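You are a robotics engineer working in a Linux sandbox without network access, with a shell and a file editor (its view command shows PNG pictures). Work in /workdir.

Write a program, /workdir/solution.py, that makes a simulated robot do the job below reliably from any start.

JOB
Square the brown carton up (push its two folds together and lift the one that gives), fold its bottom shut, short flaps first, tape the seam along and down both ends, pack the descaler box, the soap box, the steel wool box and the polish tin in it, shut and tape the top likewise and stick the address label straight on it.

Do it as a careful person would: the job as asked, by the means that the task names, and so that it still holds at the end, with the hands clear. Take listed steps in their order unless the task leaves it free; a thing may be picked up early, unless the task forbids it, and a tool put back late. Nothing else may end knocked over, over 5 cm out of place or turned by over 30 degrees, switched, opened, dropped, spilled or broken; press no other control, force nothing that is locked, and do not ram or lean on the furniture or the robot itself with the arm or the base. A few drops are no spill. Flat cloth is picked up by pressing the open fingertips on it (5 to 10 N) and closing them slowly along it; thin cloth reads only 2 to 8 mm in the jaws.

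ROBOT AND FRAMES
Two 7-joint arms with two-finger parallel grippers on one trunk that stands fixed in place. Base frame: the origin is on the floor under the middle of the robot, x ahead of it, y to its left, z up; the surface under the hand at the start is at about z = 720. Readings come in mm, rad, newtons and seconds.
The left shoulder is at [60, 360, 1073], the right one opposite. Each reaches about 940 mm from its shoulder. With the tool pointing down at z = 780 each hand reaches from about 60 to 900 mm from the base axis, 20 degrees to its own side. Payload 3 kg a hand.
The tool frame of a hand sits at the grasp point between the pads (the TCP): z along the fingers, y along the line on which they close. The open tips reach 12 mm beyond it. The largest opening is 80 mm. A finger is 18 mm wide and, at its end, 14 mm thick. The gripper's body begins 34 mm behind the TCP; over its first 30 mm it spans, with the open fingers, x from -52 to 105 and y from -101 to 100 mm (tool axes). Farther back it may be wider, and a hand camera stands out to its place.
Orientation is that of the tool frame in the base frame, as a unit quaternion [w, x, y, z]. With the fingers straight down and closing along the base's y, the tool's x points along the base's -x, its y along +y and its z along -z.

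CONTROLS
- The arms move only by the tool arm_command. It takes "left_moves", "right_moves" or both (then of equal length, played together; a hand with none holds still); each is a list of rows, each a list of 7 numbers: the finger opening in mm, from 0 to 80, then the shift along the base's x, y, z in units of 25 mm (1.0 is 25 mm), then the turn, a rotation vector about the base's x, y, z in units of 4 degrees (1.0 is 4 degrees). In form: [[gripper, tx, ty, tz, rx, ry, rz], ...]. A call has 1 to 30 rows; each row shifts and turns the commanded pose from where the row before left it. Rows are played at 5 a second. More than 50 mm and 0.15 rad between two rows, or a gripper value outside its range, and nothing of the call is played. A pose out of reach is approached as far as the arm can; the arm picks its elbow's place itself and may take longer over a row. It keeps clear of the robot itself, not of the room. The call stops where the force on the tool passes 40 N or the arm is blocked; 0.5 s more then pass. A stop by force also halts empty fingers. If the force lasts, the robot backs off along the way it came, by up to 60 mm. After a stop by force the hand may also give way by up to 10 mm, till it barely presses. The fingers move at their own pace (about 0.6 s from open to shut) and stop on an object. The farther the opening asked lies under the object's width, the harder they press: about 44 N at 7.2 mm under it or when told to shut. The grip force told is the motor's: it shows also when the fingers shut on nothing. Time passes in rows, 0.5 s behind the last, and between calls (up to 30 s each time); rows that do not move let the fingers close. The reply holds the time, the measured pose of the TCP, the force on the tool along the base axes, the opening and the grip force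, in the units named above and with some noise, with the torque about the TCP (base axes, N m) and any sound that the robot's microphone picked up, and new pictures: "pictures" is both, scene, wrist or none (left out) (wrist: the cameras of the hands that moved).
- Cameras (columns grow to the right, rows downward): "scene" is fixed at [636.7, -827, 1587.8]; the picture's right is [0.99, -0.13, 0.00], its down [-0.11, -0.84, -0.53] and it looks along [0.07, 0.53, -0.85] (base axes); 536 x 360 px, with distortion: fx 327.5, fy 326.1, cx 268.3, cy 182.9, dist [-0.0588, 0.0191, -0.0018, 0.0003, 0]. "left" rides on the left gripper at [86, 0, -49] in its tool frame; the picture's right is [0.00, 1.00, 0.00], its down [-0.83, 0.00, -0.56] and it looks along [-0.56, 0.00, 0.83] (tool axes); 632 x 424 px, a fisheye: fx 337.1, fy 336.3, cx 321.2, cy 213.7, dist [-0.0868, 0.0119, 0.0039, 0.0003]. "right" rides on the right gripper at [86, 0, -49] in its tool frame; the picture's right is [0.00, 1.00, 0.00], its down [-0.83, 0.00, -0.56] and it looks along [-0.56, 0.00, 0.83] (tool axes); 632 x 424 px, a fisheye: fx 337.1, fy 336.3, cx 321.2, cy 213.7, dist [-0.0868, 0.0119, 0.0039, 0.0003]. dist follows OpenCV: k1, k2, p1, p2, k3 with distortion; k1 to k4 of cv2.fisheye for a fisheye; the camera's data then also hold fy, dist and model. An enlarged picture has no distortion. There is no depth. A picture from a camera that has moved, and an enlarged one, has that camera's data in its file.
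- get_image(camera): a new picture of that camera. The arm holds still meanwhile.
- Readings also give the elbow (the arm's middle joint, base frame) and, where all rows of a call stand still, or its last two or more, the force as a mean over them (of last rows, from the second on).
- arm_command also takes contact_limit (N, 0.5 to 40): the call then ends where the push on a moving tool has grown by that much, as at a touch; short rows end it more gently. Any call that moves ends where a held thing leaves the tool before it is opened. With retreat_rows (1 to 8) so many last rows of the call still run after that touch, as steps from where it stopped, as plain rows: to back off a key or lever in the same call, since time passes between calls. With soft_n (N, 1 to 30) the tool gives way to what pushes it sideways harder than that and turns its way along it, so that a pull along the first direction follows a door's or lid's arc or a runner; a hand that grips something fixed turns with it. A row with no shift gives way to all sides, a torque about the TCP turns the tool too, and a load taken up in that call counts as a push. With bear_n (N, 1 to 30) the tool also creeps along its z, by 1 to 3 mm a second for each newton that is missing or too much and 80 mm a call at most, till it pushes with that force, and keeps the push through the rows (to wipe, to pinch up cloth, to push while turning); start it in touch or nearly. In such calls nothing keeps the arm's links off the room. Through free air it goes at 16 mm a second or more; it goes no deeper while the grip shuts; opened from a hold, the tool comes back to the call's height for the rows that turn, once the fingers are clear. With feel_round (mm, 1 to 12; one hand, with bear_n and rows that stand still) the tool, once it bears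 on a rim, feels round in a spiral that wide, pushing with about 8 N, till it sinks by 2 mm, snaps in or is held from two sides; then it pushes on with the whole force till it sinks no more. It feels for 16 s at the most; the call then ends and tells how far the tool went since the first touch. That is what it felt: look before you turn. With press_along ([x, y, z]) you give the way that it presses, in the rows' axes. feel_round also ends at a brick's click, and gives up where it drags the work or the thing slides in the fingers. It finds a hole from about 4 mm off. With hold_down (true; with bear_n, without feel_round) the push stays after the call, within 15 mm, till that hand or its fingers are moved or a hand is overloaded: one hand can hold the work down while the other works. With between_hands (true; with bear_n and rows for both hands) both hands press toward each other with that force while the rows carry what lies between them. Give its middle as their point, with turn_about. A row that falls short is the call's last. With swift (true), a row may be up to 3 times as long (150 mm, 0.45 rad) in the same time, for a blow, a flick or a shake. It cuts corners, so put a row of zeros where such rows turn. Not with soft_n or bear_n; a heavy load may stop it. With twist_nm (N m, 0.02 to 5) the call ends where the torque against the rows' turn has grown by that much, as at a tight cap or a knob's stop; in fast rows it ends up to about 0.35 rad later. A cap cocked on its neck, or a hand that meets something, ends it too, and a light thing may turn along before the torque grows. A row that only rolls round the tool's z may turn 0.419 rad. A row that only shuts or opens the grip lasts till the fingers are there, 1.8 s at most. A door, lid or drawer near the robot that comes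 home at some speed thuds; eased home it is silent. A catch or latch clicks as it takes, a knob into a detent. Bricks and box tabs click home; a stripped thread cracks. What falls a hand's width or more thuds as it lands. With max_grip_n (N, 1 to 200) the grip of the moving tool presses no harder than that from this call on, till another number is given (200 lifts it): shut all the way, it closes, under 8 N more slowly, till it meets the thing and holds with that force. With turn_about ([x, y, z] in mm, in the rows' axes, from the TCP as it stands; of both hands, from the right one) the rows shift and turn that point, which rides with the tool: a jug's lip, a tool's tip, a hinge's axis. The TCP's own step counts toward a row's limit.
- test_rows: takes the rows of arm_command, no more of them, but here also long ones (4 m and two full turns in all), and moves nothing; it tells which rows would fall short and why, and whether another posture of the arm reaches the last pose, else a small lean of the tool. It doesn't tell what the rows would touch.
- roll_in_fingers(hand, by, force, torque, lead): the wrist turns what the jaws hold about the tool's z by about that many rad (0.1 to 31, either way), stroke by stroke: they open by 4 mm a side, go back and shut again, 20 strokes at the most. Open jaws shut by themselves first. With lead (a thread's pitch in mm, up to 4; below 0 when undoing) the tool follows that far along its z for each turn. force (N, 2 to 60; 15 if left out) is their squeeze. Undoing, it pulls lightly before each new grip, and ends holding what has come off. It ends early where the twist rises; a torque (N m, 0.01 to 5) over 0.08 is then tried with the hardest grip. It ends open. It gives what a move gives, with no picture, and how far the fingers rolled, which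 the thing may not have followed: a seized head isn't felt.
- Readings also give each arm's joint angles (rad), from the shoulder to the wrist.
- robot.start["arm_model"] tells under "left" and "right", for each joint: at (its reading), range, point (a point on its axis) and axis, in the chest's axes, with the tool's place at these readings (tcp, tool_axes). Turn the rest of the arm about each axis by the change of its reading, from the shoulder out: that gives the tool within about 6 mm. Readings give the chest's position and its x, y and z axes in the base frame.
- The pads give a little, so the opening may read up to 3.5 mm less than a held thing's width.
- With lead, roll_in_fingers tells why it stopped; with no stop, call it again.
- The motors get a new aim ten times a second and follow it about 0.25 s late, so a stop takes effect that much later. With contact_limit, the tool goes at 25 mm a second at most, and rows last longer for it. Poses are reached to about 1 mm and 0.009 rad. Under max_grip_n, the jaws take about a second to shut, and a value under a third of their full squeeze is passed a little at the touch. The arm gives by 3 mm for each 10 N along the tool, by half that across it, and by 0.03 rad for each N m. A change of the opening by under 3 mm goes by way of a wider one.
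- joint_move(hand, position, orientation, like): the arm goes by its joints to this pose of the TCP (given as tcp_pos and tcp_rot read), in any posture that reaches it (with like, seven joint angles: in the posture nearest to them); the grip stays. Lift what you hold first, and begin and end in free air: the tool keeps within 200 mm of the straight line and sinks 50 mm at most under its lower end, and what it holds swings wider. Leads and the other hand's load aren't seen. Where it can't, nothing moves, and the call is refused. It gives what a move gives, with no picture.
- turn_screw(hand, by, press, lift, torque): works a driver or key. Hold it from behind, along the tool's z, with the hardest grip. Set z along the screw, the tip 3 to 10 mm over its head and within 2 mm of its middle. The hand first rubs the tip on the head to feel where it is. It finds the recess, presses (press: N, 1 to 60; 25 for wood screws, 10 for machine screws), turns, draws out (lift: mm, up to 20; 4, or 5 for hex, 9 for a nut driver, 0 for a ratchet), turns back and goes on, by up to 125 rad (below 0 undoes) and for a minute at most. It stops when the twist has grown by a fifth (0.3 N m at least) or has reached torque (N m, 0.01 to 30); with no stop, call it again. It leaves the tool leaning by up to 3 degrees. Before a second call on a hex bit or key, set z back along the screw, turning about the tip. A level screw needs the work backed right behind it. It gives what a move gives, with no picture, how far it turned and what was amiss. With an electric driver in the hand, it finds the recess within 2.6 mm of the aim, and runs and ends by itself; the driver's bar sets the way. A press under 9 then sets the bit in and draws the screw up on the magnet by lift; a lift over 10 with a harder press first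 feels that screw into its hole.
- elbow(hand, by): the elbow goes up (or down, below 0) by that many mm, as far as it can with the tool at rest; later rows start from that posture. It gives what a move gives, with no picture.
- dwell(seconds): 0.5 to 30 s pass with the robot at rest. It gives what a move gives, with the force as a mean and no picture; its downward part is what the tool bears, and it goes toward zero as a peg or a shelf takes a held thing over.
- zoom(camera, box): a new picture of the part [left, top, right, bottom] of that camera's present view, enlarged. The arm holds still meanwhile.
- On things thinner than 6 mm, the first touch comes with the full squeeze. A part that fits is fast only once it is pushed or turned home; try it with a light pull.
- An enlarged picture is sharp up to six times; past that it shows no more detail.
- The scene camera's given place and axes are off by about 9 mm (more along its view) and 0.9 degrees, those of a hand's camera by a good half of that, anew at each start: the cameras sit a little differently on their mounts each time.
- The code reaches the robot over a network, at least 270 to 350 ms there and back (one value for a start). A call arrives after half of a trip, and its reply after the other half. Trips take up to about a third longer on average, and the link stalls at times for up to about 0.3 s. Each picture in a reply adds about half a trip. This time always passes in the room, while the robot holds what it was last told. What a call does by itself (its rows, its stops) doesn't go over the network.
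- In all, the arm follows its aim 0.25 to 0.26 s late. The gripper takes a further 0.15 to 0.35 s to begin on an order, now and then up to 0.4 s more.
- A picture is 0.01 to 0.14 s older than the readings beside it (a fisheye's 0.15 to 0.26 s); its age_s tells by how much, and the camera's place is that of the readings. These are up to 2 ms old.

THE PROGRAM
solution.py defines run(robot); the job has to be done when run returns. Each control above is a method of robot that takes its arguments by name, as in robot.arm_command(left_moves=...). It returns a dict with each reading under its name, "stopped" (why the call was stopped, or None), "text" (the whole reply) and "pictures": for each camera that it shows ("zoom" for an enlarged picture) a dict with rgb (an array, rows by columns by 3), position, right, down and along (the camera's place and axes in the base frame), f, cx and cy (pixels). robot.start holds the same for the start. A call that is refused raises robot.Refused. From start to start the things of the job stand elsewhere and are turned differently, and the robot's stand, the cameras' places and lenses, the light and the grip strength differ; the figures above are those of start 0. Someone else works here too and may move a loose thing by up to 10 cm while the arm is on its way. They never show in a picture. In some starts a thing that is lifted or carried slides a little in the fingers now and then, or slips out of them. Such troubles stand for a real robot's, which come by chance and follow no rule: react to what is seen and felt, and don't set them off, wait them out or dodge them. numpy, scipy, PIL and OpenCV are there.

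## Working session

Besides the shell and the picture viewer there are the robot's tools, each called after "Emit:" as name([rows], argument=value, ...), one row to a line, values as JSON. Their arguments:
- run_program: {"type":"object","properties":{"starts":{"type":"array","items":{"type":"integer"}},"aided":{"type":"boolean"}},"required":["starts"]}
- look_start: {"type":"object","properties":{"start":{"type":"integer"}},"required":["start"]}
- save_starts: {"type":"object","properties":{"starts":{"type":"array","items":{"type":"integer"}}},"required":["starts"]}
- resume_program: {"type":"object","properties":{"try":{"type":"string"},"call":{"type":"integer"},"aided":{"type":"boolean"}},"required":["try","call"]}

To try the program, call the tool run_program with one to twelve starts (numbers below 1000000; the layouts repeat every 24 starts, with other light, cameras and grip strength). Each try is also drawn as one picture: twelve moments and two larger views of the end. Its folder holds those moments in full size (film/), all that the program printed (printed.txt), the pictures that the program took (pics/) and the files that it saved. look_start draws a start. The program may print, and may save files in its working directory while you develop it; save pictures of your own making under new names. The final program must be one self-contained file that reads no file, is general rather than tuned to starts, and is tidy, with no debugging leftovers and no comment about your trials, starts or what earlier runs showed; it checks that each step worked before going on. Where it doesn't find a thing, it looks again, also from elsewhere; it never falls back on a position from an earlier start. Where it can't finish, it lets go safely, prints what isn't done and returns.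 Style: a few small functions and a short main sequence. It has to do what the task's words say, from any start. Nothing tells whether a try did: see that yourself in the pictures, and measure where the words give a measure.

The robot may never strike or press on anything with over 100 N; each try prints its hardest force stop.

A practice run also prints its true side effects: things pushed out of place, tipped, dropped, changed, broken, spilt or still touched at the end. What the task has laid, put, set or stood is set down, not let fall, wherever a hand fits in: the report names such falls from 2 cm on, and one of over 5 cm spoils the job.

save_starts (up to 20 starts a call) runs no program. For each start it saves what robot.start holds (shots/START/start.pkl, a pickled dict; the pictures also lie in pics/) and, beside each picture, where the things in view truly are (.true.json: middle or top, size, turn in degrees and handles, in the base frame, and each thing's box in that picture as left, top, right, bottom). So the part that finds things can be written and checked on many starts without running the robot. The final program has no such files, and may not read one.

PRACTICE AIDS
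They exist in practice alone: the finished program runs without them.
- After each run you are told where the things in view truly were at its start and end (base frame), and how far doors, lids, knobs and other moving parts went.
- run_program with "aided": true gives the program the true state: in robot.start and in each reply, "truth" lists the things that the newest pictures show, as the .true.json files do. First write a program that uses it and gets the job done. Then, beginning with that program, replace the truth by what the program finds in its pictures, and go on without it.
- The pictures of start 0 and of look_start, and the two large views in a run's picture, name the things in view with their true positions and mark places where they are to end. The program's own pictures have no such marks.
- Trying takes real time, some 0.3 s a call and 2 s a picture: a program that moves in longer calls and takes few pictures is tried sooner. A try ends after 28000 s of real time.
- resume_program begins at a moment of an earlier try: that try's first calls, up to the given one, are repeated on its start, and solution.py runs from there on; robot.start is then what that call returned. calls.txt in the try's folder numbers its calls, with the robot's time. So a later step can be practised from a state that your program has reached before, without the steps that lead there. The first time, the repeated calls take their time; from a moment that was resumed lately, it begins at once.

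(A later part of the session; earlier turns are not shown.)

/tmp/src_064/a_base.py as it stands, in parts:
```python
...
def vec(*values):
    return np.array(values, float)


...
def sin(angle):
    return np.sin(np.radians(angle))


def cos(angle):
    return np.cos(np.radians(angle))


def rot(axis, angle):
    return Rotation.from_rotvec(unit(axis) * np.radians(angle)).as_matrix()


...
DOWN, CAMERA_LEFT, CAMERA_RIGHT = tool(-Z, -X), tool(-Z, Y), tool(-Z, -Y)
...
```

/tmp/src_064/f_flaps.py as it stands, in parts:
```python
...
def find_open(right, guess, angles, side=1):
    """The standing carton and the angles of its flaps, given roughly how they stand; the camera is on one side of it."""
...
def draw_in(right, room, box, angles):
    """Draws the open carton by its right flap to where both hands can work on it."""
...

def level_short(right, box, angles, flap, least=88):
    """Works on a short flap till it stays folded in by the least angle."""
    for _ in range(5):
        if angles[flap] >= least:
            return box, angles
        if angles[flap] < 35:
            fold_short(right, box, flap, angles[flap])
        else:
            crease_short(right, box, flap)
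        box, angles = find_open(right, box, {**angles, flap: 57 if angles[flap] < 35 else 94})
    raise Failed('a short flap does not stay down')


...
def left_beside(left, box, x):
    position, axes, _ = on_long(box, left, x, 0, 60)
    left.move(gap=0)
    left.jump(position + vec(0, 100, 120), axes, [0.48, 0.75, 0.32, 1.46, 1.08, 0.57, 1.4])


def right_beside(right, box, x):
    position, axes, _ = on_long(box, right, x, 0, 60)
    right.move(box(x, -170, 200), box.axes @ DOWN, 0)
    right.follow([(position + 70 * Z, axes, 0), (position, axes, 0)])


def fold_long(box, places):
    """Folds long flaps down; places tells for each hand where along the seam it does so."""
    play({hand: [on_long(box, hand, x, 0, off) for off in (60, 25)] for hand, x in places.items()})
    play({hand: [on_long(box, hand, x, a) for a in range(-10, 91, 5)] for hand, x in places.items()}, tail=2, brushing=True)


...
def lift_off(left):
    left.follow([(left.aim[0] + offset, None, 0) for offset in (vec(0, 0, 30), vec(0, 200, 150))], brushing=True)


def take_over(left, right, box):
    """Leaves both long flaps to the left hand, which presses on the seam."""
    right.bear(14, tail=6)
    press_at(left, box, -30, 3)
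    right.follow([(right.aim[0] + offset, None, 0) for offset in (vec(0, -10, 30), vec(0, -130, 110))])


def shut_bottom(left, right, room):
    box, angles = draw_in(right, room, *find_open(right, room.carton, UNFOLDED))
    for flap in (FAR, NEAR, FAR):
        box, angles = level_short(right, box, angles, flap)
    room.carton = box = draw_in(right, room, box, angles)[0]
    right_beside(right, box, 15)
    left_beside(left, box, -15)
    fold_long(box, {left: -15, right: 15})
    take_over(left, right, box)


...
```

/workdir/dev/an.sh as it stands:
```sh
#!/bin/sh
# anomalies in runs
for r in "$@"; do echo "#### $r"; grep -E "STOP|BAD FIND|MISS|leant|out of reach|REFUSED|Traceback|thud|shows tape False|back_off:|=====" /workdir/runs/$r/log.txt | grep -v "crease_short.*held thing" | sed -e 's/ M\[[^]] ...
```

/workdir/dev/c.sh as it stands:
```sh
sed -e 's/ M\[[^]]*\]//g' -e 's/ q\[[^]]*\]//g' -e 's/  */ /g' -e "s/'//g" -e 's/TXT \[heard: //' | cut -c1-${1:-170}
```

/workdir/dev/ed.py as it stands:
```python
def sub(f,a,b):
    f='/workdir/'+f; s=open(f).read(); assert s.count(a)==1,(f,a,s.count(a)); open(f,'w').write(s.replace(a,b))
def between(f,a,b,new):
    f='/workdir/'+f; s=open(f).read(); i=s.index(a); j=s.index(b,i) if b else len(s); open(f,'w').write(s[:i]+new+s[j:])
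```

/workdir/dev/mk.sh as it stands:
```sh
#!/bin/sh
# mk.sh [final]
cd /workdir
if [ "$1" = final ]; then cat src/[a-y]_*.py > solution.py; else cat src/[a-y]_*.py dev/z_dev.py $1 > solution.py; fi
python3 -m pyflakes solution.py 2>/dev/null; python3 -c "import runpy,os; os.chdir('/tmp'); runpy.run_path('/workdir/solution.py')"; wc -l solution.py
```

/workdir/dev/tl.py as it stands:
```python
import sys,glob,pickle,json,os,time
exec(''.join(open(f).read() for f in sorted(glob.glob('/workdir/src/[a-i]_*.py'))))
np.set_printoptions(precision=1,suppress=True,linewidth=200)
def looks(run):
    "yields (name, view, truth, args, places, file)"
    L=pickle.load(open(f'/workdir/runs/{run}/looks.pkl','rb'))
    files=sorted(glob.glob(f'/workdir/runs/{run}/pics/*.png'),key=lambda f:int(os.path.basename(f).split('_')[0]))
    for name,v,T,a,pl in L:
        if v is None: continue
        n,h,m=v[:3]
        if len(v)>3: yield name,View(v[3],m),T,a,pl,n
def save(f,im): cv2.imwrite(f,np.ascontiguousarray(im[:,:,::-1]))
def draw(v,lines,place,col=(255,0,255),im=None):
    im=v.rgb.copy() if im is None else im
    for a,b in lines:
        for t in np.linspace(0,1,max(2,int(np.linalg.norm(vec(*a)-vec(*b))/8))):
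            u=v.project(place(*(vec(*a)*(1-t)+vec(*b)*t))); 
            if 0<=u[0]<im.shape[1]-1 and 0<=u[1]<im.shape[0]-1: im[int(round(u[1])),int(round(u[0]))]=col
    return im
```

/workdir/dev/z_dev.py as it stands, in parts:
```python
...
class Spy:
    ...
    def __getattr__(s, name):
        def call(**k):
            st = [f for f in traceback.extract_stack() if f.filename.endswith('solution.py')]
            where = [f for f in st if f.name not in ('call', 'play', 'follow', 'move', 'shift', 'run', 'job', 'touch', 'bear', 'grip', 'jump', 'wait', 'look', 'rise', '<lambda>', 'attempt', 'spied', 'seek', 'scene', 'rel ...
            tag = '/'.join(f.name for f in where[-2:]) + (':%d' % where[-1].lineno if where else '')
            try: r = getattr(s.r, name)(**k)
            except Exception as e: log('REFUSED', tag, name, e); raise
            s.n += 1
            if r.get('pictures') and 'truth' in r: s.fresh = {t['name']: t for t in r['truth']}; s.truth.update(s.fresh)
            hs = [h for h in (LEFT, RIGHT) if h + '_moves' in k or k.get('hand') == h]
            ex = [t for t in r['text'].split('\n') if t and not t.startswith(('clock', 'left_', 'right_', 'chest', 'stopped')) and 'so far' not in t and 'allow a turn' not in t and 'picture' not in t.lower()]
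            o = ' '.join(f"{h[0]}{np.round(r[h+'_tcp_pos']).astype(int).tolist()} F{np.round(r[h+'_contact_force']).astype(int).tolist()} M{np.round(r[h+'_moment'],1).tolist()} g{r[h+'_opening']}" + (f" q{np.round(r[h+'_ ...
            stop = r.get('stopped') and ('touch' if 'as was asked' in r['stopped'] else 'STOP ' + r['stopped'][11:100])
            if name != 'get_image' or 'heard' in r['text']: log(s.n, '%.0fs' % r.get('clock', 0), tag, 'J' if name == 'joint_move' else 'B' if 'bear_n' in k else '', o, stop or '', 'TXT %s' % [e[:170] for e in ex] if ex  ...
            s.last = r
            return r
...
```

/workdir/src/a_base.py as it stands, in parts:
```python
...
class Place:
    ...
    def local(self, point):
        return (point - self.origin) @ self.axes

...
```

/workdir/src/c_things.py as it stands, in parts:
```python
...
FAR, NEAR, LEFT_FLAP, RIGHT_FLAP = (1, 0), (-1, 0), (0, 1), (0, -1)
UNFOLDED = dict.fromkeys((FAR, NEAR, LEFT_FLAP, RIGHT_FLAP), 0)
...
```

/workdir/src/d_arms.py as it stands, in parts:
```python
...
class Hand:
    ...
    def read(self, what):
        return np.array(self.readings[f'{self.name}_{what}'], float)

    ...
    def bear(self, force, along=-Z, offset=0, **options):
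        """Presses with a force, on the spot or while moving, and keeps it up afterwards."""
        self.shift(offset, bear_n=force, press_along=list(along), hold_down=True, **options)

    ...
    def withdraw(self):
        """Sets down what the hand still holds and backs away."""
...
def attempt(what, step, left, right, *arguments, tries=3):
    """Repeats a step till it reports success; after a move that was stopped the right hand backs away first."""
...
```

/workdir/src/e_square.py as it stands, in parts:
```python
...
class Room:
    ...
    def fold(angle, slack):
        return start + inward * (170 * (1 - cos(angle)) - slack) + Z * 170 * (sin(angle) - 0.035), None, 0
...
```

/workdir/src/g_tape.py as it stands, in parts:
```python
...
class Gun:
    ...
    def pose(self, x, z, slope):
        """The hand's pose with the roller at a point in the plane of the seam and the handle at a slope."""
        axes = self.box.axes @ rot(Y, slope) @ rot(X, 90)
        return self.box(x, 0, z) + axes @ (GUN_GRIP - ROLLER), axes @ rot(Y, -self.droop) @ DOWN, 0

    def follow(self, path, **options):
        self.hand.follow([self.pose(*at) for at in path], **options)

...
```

```bash
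cd /workdir && python3 - <<'EOF'
exec(open('dev/ed.py').read())
between('src/f_flaps.py',"def shut_bottom(",None,'''def fold_shorts(left, right, room, leasts):
    """Folds the short flaps in; leasts lists them with the angle at which each has to stay."""
    box, angles = draw_in(right, room, *find_open(right, room.carton, UNFOLDED))
    for flap, least in leasts:
        box, angles = level_short(right, box, angles, flap, least)
    room.carton = draw_in(right, room, box, angles)[0]
    return True


def fold_together(left, right, box):
    right_beside(right, box, 15)
    left_beside(left, box, -15)
    fold_long(box, {left: -15, right: 15})


def fold_in_turn(left, right, box):
    """The goods keep the far flap from being creased, so the right hand holds it till a long flap lies on it."""
    left_beside(left, box, -45)
    axes = box.axes @ rot(X, 20) @ CAMERA_LEFT
    path = [box(135.5 - 58 * sin(a), -13, 58 * cos(a) + 4.75) - 12 * axes[:, 2] for a in range(45, 96, 7)]
    right.follow([(position, axes, 0) for position in [path[0] + 60 * Z] + path], tail=2, brushing=True)
    fold_long(box, {left: -45})
    left.bear(12, tail=6)
    right.follow([(right.aim[0] + offset, None, 0) for offset in (vec(0, -12, 40), vec(30, -42, 140))])
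    right_beside(right, box, 40)
    fold_long(box, {right: 40})


def fold_longs(left, right, room, fold):
    """Folds the long flaps down in a given way, and tells whether the left hand then holds them level."""
    box = room.carton
    with contextlib.suppress(Stopped):
        fold(left, right, box)
        take_over(left, right, box)
        if box.local(left.pose()[0])[2] < 27:
            return True
    right.withdraw()
    lift_off(left)
    room.carton = find_open(right, box, {FAR: 90, NEAR: 90, LEFT_FLAP: 50, RIGHT_FLAP: 50})[0]
    return False


def shut_bottom(left, right, room):
    attempt('the short flaps do not stay down', fold_shorts, left, right, room, ((FAR, 88), (NEAR, 88), (FAR, 88)))
    attempt('the long flaps do not lie down', fold_longs, left, right, room, fold_together)


def shut_top(left, right, room):
    attempt('the short flaps do not stay down', fold_shorts, left, right, room, ((NEAR, 88), (FAR, 35)))
    attempt('the long flaps do not lie down', fold_longs, left, right, room, fold_in_turn)
''')
sub('src/f_flaps.py',"flap, least=88):","flap, least):")
EOF
sh dev/mk.sh && python3 dev/mock.py 9 && python3 dev/mock.py 11; cat dev/mock_more.py
```

```text
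1588 solution.py
453 944s travel:441  r[635,-310,1068] F[1,1,0] M[0.0,0.0,-0.0] g80.0  
455 947s travel:441  r[815,-330,928] F[1,1,0] M[0.0,0.0,-0.0] g80.0  
457 952s   r[600,-600,1080] F[1,1,0] M[0.0,0.0,-0.0] g80.0  
END 457 ([755.0, -222.0, 722.0], -84.0, 0) {'backwall': 178}
clock 951.8000000000003
434 909s travel:441  r[635,-318,1068] F[0,0,0] M[0.0,0.0,0.0] g80.0  
436 911s travel:441  r[815,-338,928] F[0,0,0] M[0.0,0.0,0.0] g80.0  
438 917s   r[600,-600,1080] F[0,0,0] M[0.0,0.0,0.0] g80.0  
END 438 ([716.0, -372.0, 722.0], -108.0, 0) {'backwall': 178}
clock 916.6000000000001
_pd=G['put_down']
def pd(hold,spot):
    _pd(hold,spot); MOVED[sys._getframe(1).f_locals['name']]=spot
G['put_down']=pd
G['spot_good']=lambda v,n,fl,xs,ys,c=[0]:(c.append(0),fl(20 if len(c)<5 else 90,0,0))[1]
G['_br']=lambda v,l,c=[0]:(c.append(0),200 if len(c)%2==0 else 50)[1]
G['_hd']=lambda self:np.array([30.,30.])
G['_st']=lambda v,b:True
```

```bash
cd /workdir && sed -i "s/'call', 'play', 'follow',/'call', 'travel', 'play', 'follow',/" dev/z_dev.py && sh dev/mk.sh && rm -rf /tmp/src_065 && cp -r src /tmp/src_065
```

```text
1588 solution.py
```

Emit:
run_program(starts=[52,59,65,53], aided=true)

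```text
start 52: the program ran to its end; ended at 1062 s after 443 calls; force stops 0; side effects: none; picture: runs/065_start52/film.png
truly, at the start (base frame, mm): brown carton middle [667.0, -359.0, 722.0], turned -89.0 degrees; descaler box middle [725.0, -41.0, 751.0], turned 4.0 degrees; brown carton inside top [622.0, -361.0, 808.0], turned -89.0 degrees; soap box middle [615.0, -49.0, 742.0], turned 4.0 degrees; steel wool box middle [732.0, -132.0, 747.0], turned 4.0 degrees; polish tin middle [622.0, -141.0, 741.0], turned -86.0 degrees; address label middle [874.0, -74.0, 795.0], turned -97.0 degrees; brown carton front bottom flap middle [573.0, -362.0, 722.0], turned to 0.0 degrees (shut 90.0, open 0.0); brown carton left bottom flap middle [576.0, -327.0, 729.0], turned to 0.0 degrees (shut 90.0, open 0.0); brown carton back bottom flap middle [577.0, -532.0, 732.0], turned to 0.0 degrees (shut 90.0, open 0.0); brown carton right bottom flap middle [582.0, -567.0, 725.0], turned to -0.0 degrees (shut 90.0, open 0.0); orange t-shirt middle [678.0, 215.0, 751.0]; brown carton left wall middle [666.0, -324.0, 729.0], turned to 2.0 degrees (shut 90.0, open 0.0); brown carton back wall middle [671.0, -529.0, 732.0], turned to 178.0 degrees (shut 90.0, open 0.0); brown carton right wall middle [672.0, -565.0, 725.0], turned to 2.0 degrees (shut 90.0, open 0.0); grey board middle [674.0, -90.0, 723.0], turned -86.0 degrees
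truly, at the end (base frame, mm): brown carton middle [631.0, -228.0, 772.0], turned 0.0 degrees; descaler box middle [636.0, -283.0, 780.0], turned 90.0 degrees; brown carton inside top [630.0, -315.0, 728.0], turned 0.0 degrees; soap box middle [634.0, -279.0, 739.0], turned 90.0 degrees; steel wool box middle [724.0, -283.0, 748.0], turned 90.0 degrees; polish tin middle [634.0, -357.0, 739.0], turned -176.0 degrees; address label middle [626.0, -272.0, 825.0], turned -90.0 degrees; brown carton back top flap middle [635.0, -359.0, 823.0], turned to 89.7 degrees (shut 90.0, open 0.0); brown carton back wall middle [635.0, -402.0, 772.0], turned to 92.0 degrees (shut 90.0, open 0.0); orange t-shirt middle [678.0, 215.0, 751.0]; brown carton left top flap middle [554.0, -313.0, 816.0], turned to 94.1 degrees (shut 90.0, open 0.0); brown carton right top flap middle [712.0, -317.0, 819.0], turned to 89.9 degrees (shut 90.0, open 0.0); blue tape gun middle [727.0, -795.0, 749.0], turned 24.0 degrees; brown carton front top flap middle [630.0, -271.0, 823.0], turned to 90.2 degrees (shut 90.0, open 0.0); brown carton left wall middle [511.0, -314.0, 772.0], turned to 88.0 degrees (shut 90.0, open 0.0); brown carton back bottom flap middle [635.0, -359.0, 722.0], turned to 90.0 degrees (shut 90.0, open 0.0)
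truly, parts that move: brown carton front bottom flap turns from 90 (shut) to 0 (open) degrees: 0 at the start, 0 to 90.4 on the way, 90 at the end; brown carton left bottom flap turns from 90 (shut) to 0 (open) degrees: 0 at the start, 0 to 155.5 on the way, 89.7 at the end; brown carton back bottom flap turns from 90 (shut) to 0 (open) degrees: 0 at the start, -3.1 to 90.4 on the way, 90 at the end; brown carton right bottom flap turns from 90 (shut) to 0 (open) degrees: -0 at the start, -0 to 155.2 on the way, 89.7 at the end; brown carton left wall turns from 90 (shut) to 0 (open) degrees: 2 at the start, 2 to 133.1 on the way, 88 at the end; brown carton back wall turns from 90 (shut) to 0 (open) degrees: 178 at the start, 46.9 to 178 on the way, 92 at the end; brown carton right wall turns from 90 (shut) to 0 (open) degrees: 2 at the start, 2 to 133.1 on the way, 88 at the end; brown carton left top flap turns from 90 (shut) to 0 (open) degrees: 0 at the start, 0 to 159.3 on the way, 94.1 at the end

start 59: the program ran to its end; ended at 1043 s after 442 calls; force stops 0; side effects: none; picture: runs/065_start59/film.png
truly, at the start (base frame, mm): brown carton middle [716.0, -372.0, 722.0], turned -108.0 degrees; descaler box middle [741.0, -46.0, 751.0], turned 12.0 degrees; brown carton inside top [674.0, -358.0, 808.0], turned -108.0 degrees; soap box middle [633.0, -69.0, 742.0], turned 12.0 degrees; steel wool box middle [760.0, -137.0, 747.0], turned 12.0 degrees; polish tin middle [652.0, -159.0, 741.0], turned -78.0 degrees; address label middle [893.0, -43.0, 795.0], turned -113.0 degrees; brown carton back bottom flap middle [574.0, -504.0, 732.0], turned to 0.0 degrees (shut 90.0, open 0.0); brown carton back wall middle [663.0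, -533.0, 732.0], turned to 178.0 degrees (shut 90.0, open 0.0); brown carton front bottom flap middle [627.0, -343.0, 722.0], turned to 0.0 degrees (shut 90.0, open 0.0); brown carton left bottom flap middle [641.0, -310.0, 729.0], turned to 0.0 degrees (shut 90.0, open 0.0); grey board middle [696.0, -102.0, 723.0], turned -78.0 degrees; brown carton back top flap middle [753.0, -562.0, 732.0], turned to 0.0 degrees (shut 90.0, open 0.0); orange t-shirt middle [678.0, 215.0, 751.0]; brown carton left wall middle [727.0, -338.0, 729.0], turned to 2.0 degrees (shut 90.0, open 0.0); wash basket middle [800.0, 205.0, 762.0], turned -90.0 degrees
truly, at the end (base frame, mm): brown carton middle [632.0, -231.0, 772.0], turned 1.0 degrees; descaler box middle [639.0, -287.0, 780.0], turned 91.0 degrees; brown carton inside top [634.0, -318.0, 728.0], turned 1.0 degrees; soap box middle [639.0, -283.0, 739.0], turned 91.0 degrees; steel wool box middle [723.0, -283.0, 748.0], turned 93.0 degrees; polish tin middle [636.0, -363.0, 739.0], turned -108.0 degrees; address label middle [630.0, -277.0, 825.0], turned -89.0 degrees; brown carton back top flap middle [639.0, -362.0, 823.0], turned to 89.9 degrees (shut 90.0, open 0.0); brown carton back wall middle [640.0, -405.0, 772.0], turned to 91.8 degrees (shut 90.0, open 0.0); blue tape gun middle [714.0, -746.0, 749.0], turned -1.0 degrees; orange t-shirt middle [679.0, 218.0, 751.0]; brown carton left top flap middle [557.0, -318.0, 817.0], turned to 93.5 degrees (shut 90.0, open 0.0); brown carton right top flap middle [715.0, -318.0, 819.0], turned to 89.9 degrees (shut 90.0, open 0.0); brown carton front top flap middle [633.0, -275.0, 823.0], turned to 90.2 degrees (shut 90.0, open 0.0); brown carton left wall middle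 [514.0, -320.0, 772.0], turned to 88.2 degrees (shut 90.0, open 0.0); brown carton back bottom flap middle [639.0, -362.0, 722.0], turned to 90.0 degrees (shut 90.0, open 0.0)
truly, parts that move: brown carton back bottom flap turns from 90 (shut) to 0 (open) degrees: 0 at the start, -3.1 to 90.4 on the way, 90 at the end; brown carton back wall turns from 90 (shut) to 0 (open) degrees: 178 at the start, 46.6 to 178 on the way, 91.8 at the end; brown carton front bottom flap turns from 90 (shut) to 0 (open) degrees: 0 at the start, 0 to 90.4 on the way, 90 at the end; brown carton left bottom flap turns from 90 (shut) to 0 (open) degrees: 0 at the start, 0 to 157.8 on the way, 89.7 at the end; brown carton back top flap turns from 90 (shut) to 0 (open) degrees: 0 at the start, -7.9 to 90.3 on the way, 89.9 at the end; brown carton left wall turns from 90 (shut) to 0 (open) degrees: 2 at the start, 2 to 133.4 on the way, 88.2 at the end; brown carton left top flap turns from 90 (shut) to 0 (open) degrees: 0 at the start, 0 to 156 on the way, 93.5 at the end; brown carton front top flap turns from 90 (shut) to 0 (open) degrees: 0 at the start, -2.4 to 90.4 on the way, 90.2 at the end

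start 65: the program ran to its end; ended at 1137 s after 472 calls; force stops 0; side effects: none; picture: runs/065_start65/film.png
truly, at the start (base frame, mm): descaler box middle [772.0, -13.0, 751.0], turned -2.0 degrees; brown carton inside top [722.0, -368.0, 808.0], turned -116.0 degrees; soap box middle [662.0, -8.0, 742.0], turned -2.0 degrees; steel wool box middle [768.0, -105.0, 747.0], turned -2.0 degrees; polish tin middle [659.0, -100.0, 741.0], turned -92.0 degrees; address label middle [902.0, -50.0, 795.0], turned -100.0 degrees; orange t-shirt middle [678.0, 215.0, 751.0]; brown carton back bottom flap middle [603.0, -499.0, 732.0], turned to 0.0 degrees (shut 90.0, open 0.0); brown carton right bottom flap middle [592.0, -532.0, 725.0], turned to -0.0 degrees (shut 90.0, open 0.0); grey board middle [715.0, -55.0, 723.0], turned -92.0 degrees; brown carton front bottom flap middle [677.0, -346.0, 722.0], turned to 0.0 degrees (shut 90.0, open 0.0); brown carton left bottom flap middle [696.0, -316.0, 729.0], turned to 0.0 degrees (shut 90.0, open 0.0)
truly, at the end (base frame, mm): brown carton middle [634.0, -225.0, 772.0], turned -4.0 degrees; descaler box middle [643.0, -284.0, 780.0], turned 86.0 degrees; brown carton inside top [628.0, -311.0, 728.0], turned -4.0 degrees; soap box middle [636.0, -277.0, 739.0], turned 85.0 degrees; steel wool box middle [721.0, -288.0, 748.0], turned 85.0 degrees; polish tin middle [628.0, -357.0, 739.0], turned 164.0 degrees; address label middle [627.0, -269.0, 825.0], turned -94.0 degrees; brown carton back top flap middle [630.0, -355.0, 823.0], turned to 89.9 degrees (shut 90.0, open 0.0); brown carton back wall middle [627.0, -398.0, 772.0], turned to 91.9 degrees (shut 90.0, open 0.0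); orange t-shirt middle [678.0, 215.0, 751.0]; brown carton left top flap middle [552.0, -305.0, 817.0], turned to 92.9 degrees (shut 90.0, open 0.0); brown carton right top flap middle [709.0, -319.0, 819.0], turned to 89.9 degrees (shut 90.0, open 0.0); blue tape gun middle [741.0, -782.0, 749.0], turned 1.0 degrees; brown carton front top flap middle [631.0, -268.0, 823.0], turned to 90.2 degrees (shut 90.0, open 0.0); brown carton back bottom flap middle [630.0, -355.0, 722.0], turned to 90.0 degrees (shut 90.0, open 0.0); brown carton left wall middle [509.0, -303.0, 772.0], turned to 88.1 degrees (shut 90.0, open 0.0)
truly, parts that move: brown carton back bottom flap turns from 90 (shut) to 0 (open) degrees: 0 at the start, -3.1 to 90.4 on the way, 90 at the end; brown carton right bottom flap turns from 90 (shut) to 0 (open) degrees: -0 at the start, -0.2 to 157.2 on the way, 89.7 at the end; brown carton front bottom flap turns from 90 (shut) to 0 (open) degrees: 0 at the start, -0.1 to 90.4 on the way, 90 at the end; brown carton left bottom flap turns from 90 (shut) to 0 (open) degrees: 0 at the start, 0 to 156.7 on the way, 89.7 at the end; brown carton left wall turns from 90 (shut) to 0 (open) degrees: 2 at the start, 2 to 133.2 on the way, 88.1 at the end; brown carton back wall turns from 90 (shut) to 0 (open) degrees: 178 at the start, 46.8 to 178 on the way, 91.9 at the end; brown carton right wall turns from 90 (shut) to 0 (open) degrees: 2 at the start, 2 to 133.2 on the way, 88.1 at the end; brown carton right top flap turns from 90 (shut) to 0 (open) degrees: -0 at the start, -1.5 to 109.6 on the way, 89.9 at the end

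start 53: the program ran to its end; ended at 1121 s after 468 calls; force stops 0; side effects: none; picture: runs/065_start53/film.png
truly, at the start (base frame, mm): brown carton middle [687.0, -231.0, 722.0], turned -81.0 degrees; descaler box middle [751.0, 84.0, 751.0], turned -14.0 degrees; brown carton inside top [643.0, -238.0, 808.0], turned -81.0 degrees; soap box middle [644.0, 111.0, 742.0], turned -14.0 degrees; steel wool box middle [728.0, -5.0, 747.0], turned -14.0 degrees; polish tin middle [622.0, 22.0, 741.0], turned -104.0 degrees; address label middle [869.0, 77.0, 795.0], turned -90.0 degrees; brown carton left bottom flap middle [592.0, -211.0, 729.0], turned to 0.0 degrees (shut 90.0, open 0.0); brown carton front bottom flap middle [594.0, -246.0, 722.0], turned to 0.0 degrees (shut 90.0, open 0.0); orange t-shirt middle [678.0, 365.0, 751.0]; grey board middle [686.0, 54.0, 723.0], turned -104.0 degrees; brown carton back bottom flap middle [622.0, -414.0, 732.0], turned to 0.0 degrees (shut 90.0, open 0.0); wash basket middle [800.0, 355.0, 762.0], turned -90.0 degrees; label feeder middle [895.0, 77.0, 757.0], turned -90.0 degrees; brown carton left wall middle [681.0, -196.0, 729.0], turned to 2.0 degrees (shut 90.0, open 0.0); brown carton back wall middle [715.0, -399.0, 732.0], turned to 178.0 degrees (shut 90.0, open 0.0)
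truly, at the end (base frame, mm): brown carton middle [631.0, -230.0, 772.0], turned -4.0 degrees; descaler box middle [638.0, -290.0, 780.0], turned 86.0 degrees; brown carton inside top [625.0, -317.0, 728.0], turned -4.0 degrees; address label middle [622.0, -275.0, 825.0], turned -94.0 degrees; brown carton back top flap middle [627.0, -361.0, 823.0], turned to 89.9 degrees (shut 90.0, open 0.0); blue tape gun middle [714.0, -623.0, 749.0], turned 9.0 degrees; brown carton back wall middle [624.0, -404.0, 772.0], turned to 91.9 degrees (shut 90.0, open 0.0); brown carton left top flap middle [549.0, -310.0, 817.0], turned to 92.3 degrees (shut 90.0, open 0.0); brown carton right top flap middle [706.0, -324.0, 819.0], turned to 89.9 degrees (shut 90.0, open 0.0); orange t-shirt middle [678.0, 365.0, 751.0]; brown carton front top flap middle [628.0, -273.0, 823.0], turned to 90.2 degrees (shut 90.0, open 0.0); brown carton left wall middle [506.0, -308.0, 772.0], turned to 88.1 degrees (shut 90.0, open 0.0); brown carton right wall middle [749.0, -326.0, 772.0], turned to 88.1 degrees (shut 90.0, open 0.0)
truly, parts that move: brown carton left bottom flap turns from 90 (shut) to 0 (open) degrees: 0 at the start, 0 to 155.2 on the way, 89.7 at the end; brown carton front bottom flap turns from 90 (shut) to 0 (open) degrees: 0 at the start, 0 to 90.4 on the way, 90 at the end; brown carton back bottom flap turns from 90 (shut) to 0 (open) degrees: 0 at the start, -3 to 90.4 on the way, 90 at the end; brown carton left wall turns from 90 (shut) to 0 (open) degrees: 2 at the start, 2 to 132.9 on the way, 88.1 at the end; brown carton back wall turns from 90 (shut) to 0 (open) degrees: 178 at the start, 47.1 to 178 on the way, 91.9 at the end; brown carton back top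 flap turns from 90 (shut) to 0 (open) degrees: 0 at the start, -8.2 to 90.3 on the way, 89.9 at the end; brown carton front top flap turns from 90 (shut) to 0 (open) degrees: 0 at the start, -3 to 90.4 on the way, 90.2 at the end; brown carton left top flap turns from 90 (shut) to 0 (open) degrees: 0 at the start, 0 to 154.7 on the way, 92.3 at the end
```

```bash
cd /workdir; sh dev/an.sh 065_start52 065_start59 065_start65 065_start53; cat runs/065_start*/printed.txt
```

```text
#### 065_start52
=0@ 19 =1@ 68 =2@ 118 =3@ 167 =4@ 189 =5@ 300 =6@ 346 =7@ 395 
#### 065_start59
=0@ 19 =1@ 67 =2@ 118 =3@ 167 =4@ 189 =5@ 300 =6@ 345 =7@ 394 
#### 065_start65
=0@ 19 =1@ 75 =2@ 128 =3@ 177 =4@ 199 
208 542s pack/carry_in:1339 r[658,-102,990] F[0,0,-1] g33.1 STOP row 6 (right hand): the held thing left the tool TXT [heard: thud]
212 548s pack_goods/back_off:422 J r[560,-102,1079] F[0,0,-1] g45.2 
=5@ 328 
352 870s level_short/fold_short:821 r[665,-346,850] F[0,1,0] g0.0 STOP row 18 (right hand): the held thing left the tool; the commanded pose is now the measured 
=6@ 375 =7@ 424 
#### 065_start53
=0@ 19 =1@ 74 
 BAD FIND
=2@ 125 =3@ 174 =4@ 196 =5@ 326 =6@ 371 =7@ 420 
```

```bash
cd /workdir && cat > dev/insp.py <<'EOF'
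exec(open('/workdir/dev/tl.py').read())
rows=[]
for run in sys.argv[1:]:
    ims=[v.rgb[40:340,90:540] for name,v,T,a,pl,n in looks(run) if name=='inspect']
    if len(ims)==3: rows.append(np.hstack(ims))
save('/tmp/a.png',np.vstack(rows))
EOF
python3 dev/insp.py 065_start52 065_start59 065_start65 065_start53
```

```text
(no output)
```

View /tmp/a.png

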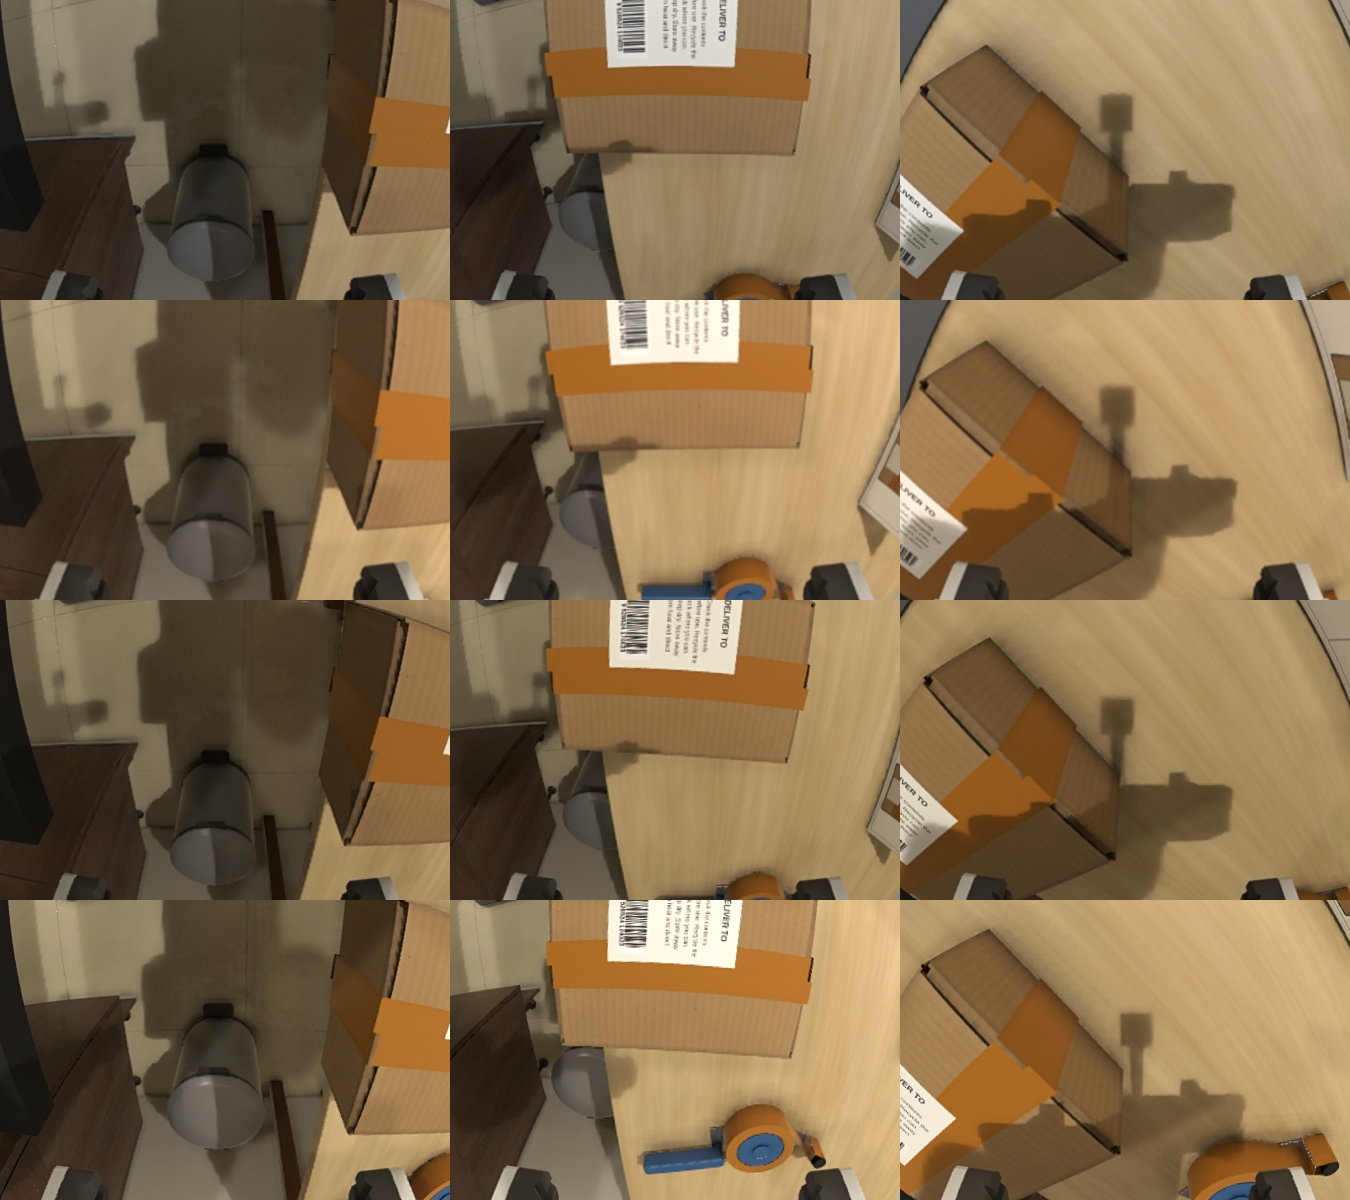

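```bash
cd /workdir && grep -n -B6 -A8 "BAD FIND" runs/065_start53/log.txt | sh dev/c.sh 170; grep -h "ERR" runs/065_start*/log.txt | grep -o "ERR([^)]*)" | python3 -c "
import sys,re,numpy as np
a=np.array([[float(x) for x in re.findall(r'-?[\d.]+',l)] for l in sys.stdin]); print(len(a),np.percentile(np.abs(a),[50,90,99,100],0))"
```

```text
116-107 295s level_short/crease_short:836 
117-108 298s level_short/crease_short:837 r[536,-348,875] F[1,0,1] g79.9 
118-109 300s level_short/crease_short:839 r[551,-346,1013] F[1,0,-1] g79.9 
119-110 302s level_short/find_open:782 r[652,-314,1160] F[0,1,0] g79.9 
120- box ((638.8,-313.0/2.1 s0.50), [91.5, 106.5]) ([639.0, -400.0, 856.0], 2.0, 90) {rightB: 92, leftB: 93, backwall: 92}
121- ERR(-0.6,0.4/0.1)
122: BAD FIND
123-113 307s fold_together/right_beside:874 r[661,-485,1100] F[0,0,-1] g0.0 
124-114 311s fold_together/right_beside:875 r[662,-477,978] F[0,0,0] g0.0 
125-115 313s fold_together/left_beside:868 l[480,261,1081] F[0,1,0] g0.0 
126-116 316s fold_together/left_beside:869 J l[618,-51,1105] F[0,0,0] g0.0 
127-117 318s fold_together/fold_long:880 l[620,-185,987] F[-1,-1,0] g0.0 r[660,-442,977] F[0,0,0] g0.0 
128-118 323s fold_together/fold_long:881 l[623,-283,927] F[0,0,5] g0.0 r[658,-350,923] F[-1,-3,6] g0.0 
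129-119 326s fold_longs/take_over:898 B r[658,-350,923] F[-4,-2,14] g0.0 
130-120 327s take_over/press_at:886 l[622,-283,947] F[0,0,3] g0.0 
192 [[0.8   0.6   0.2  ]
 [2.49  1.99  0.6  ]
 [3.952 3.172 1.018]
 [7.9   4.6   1.4  ]]
```

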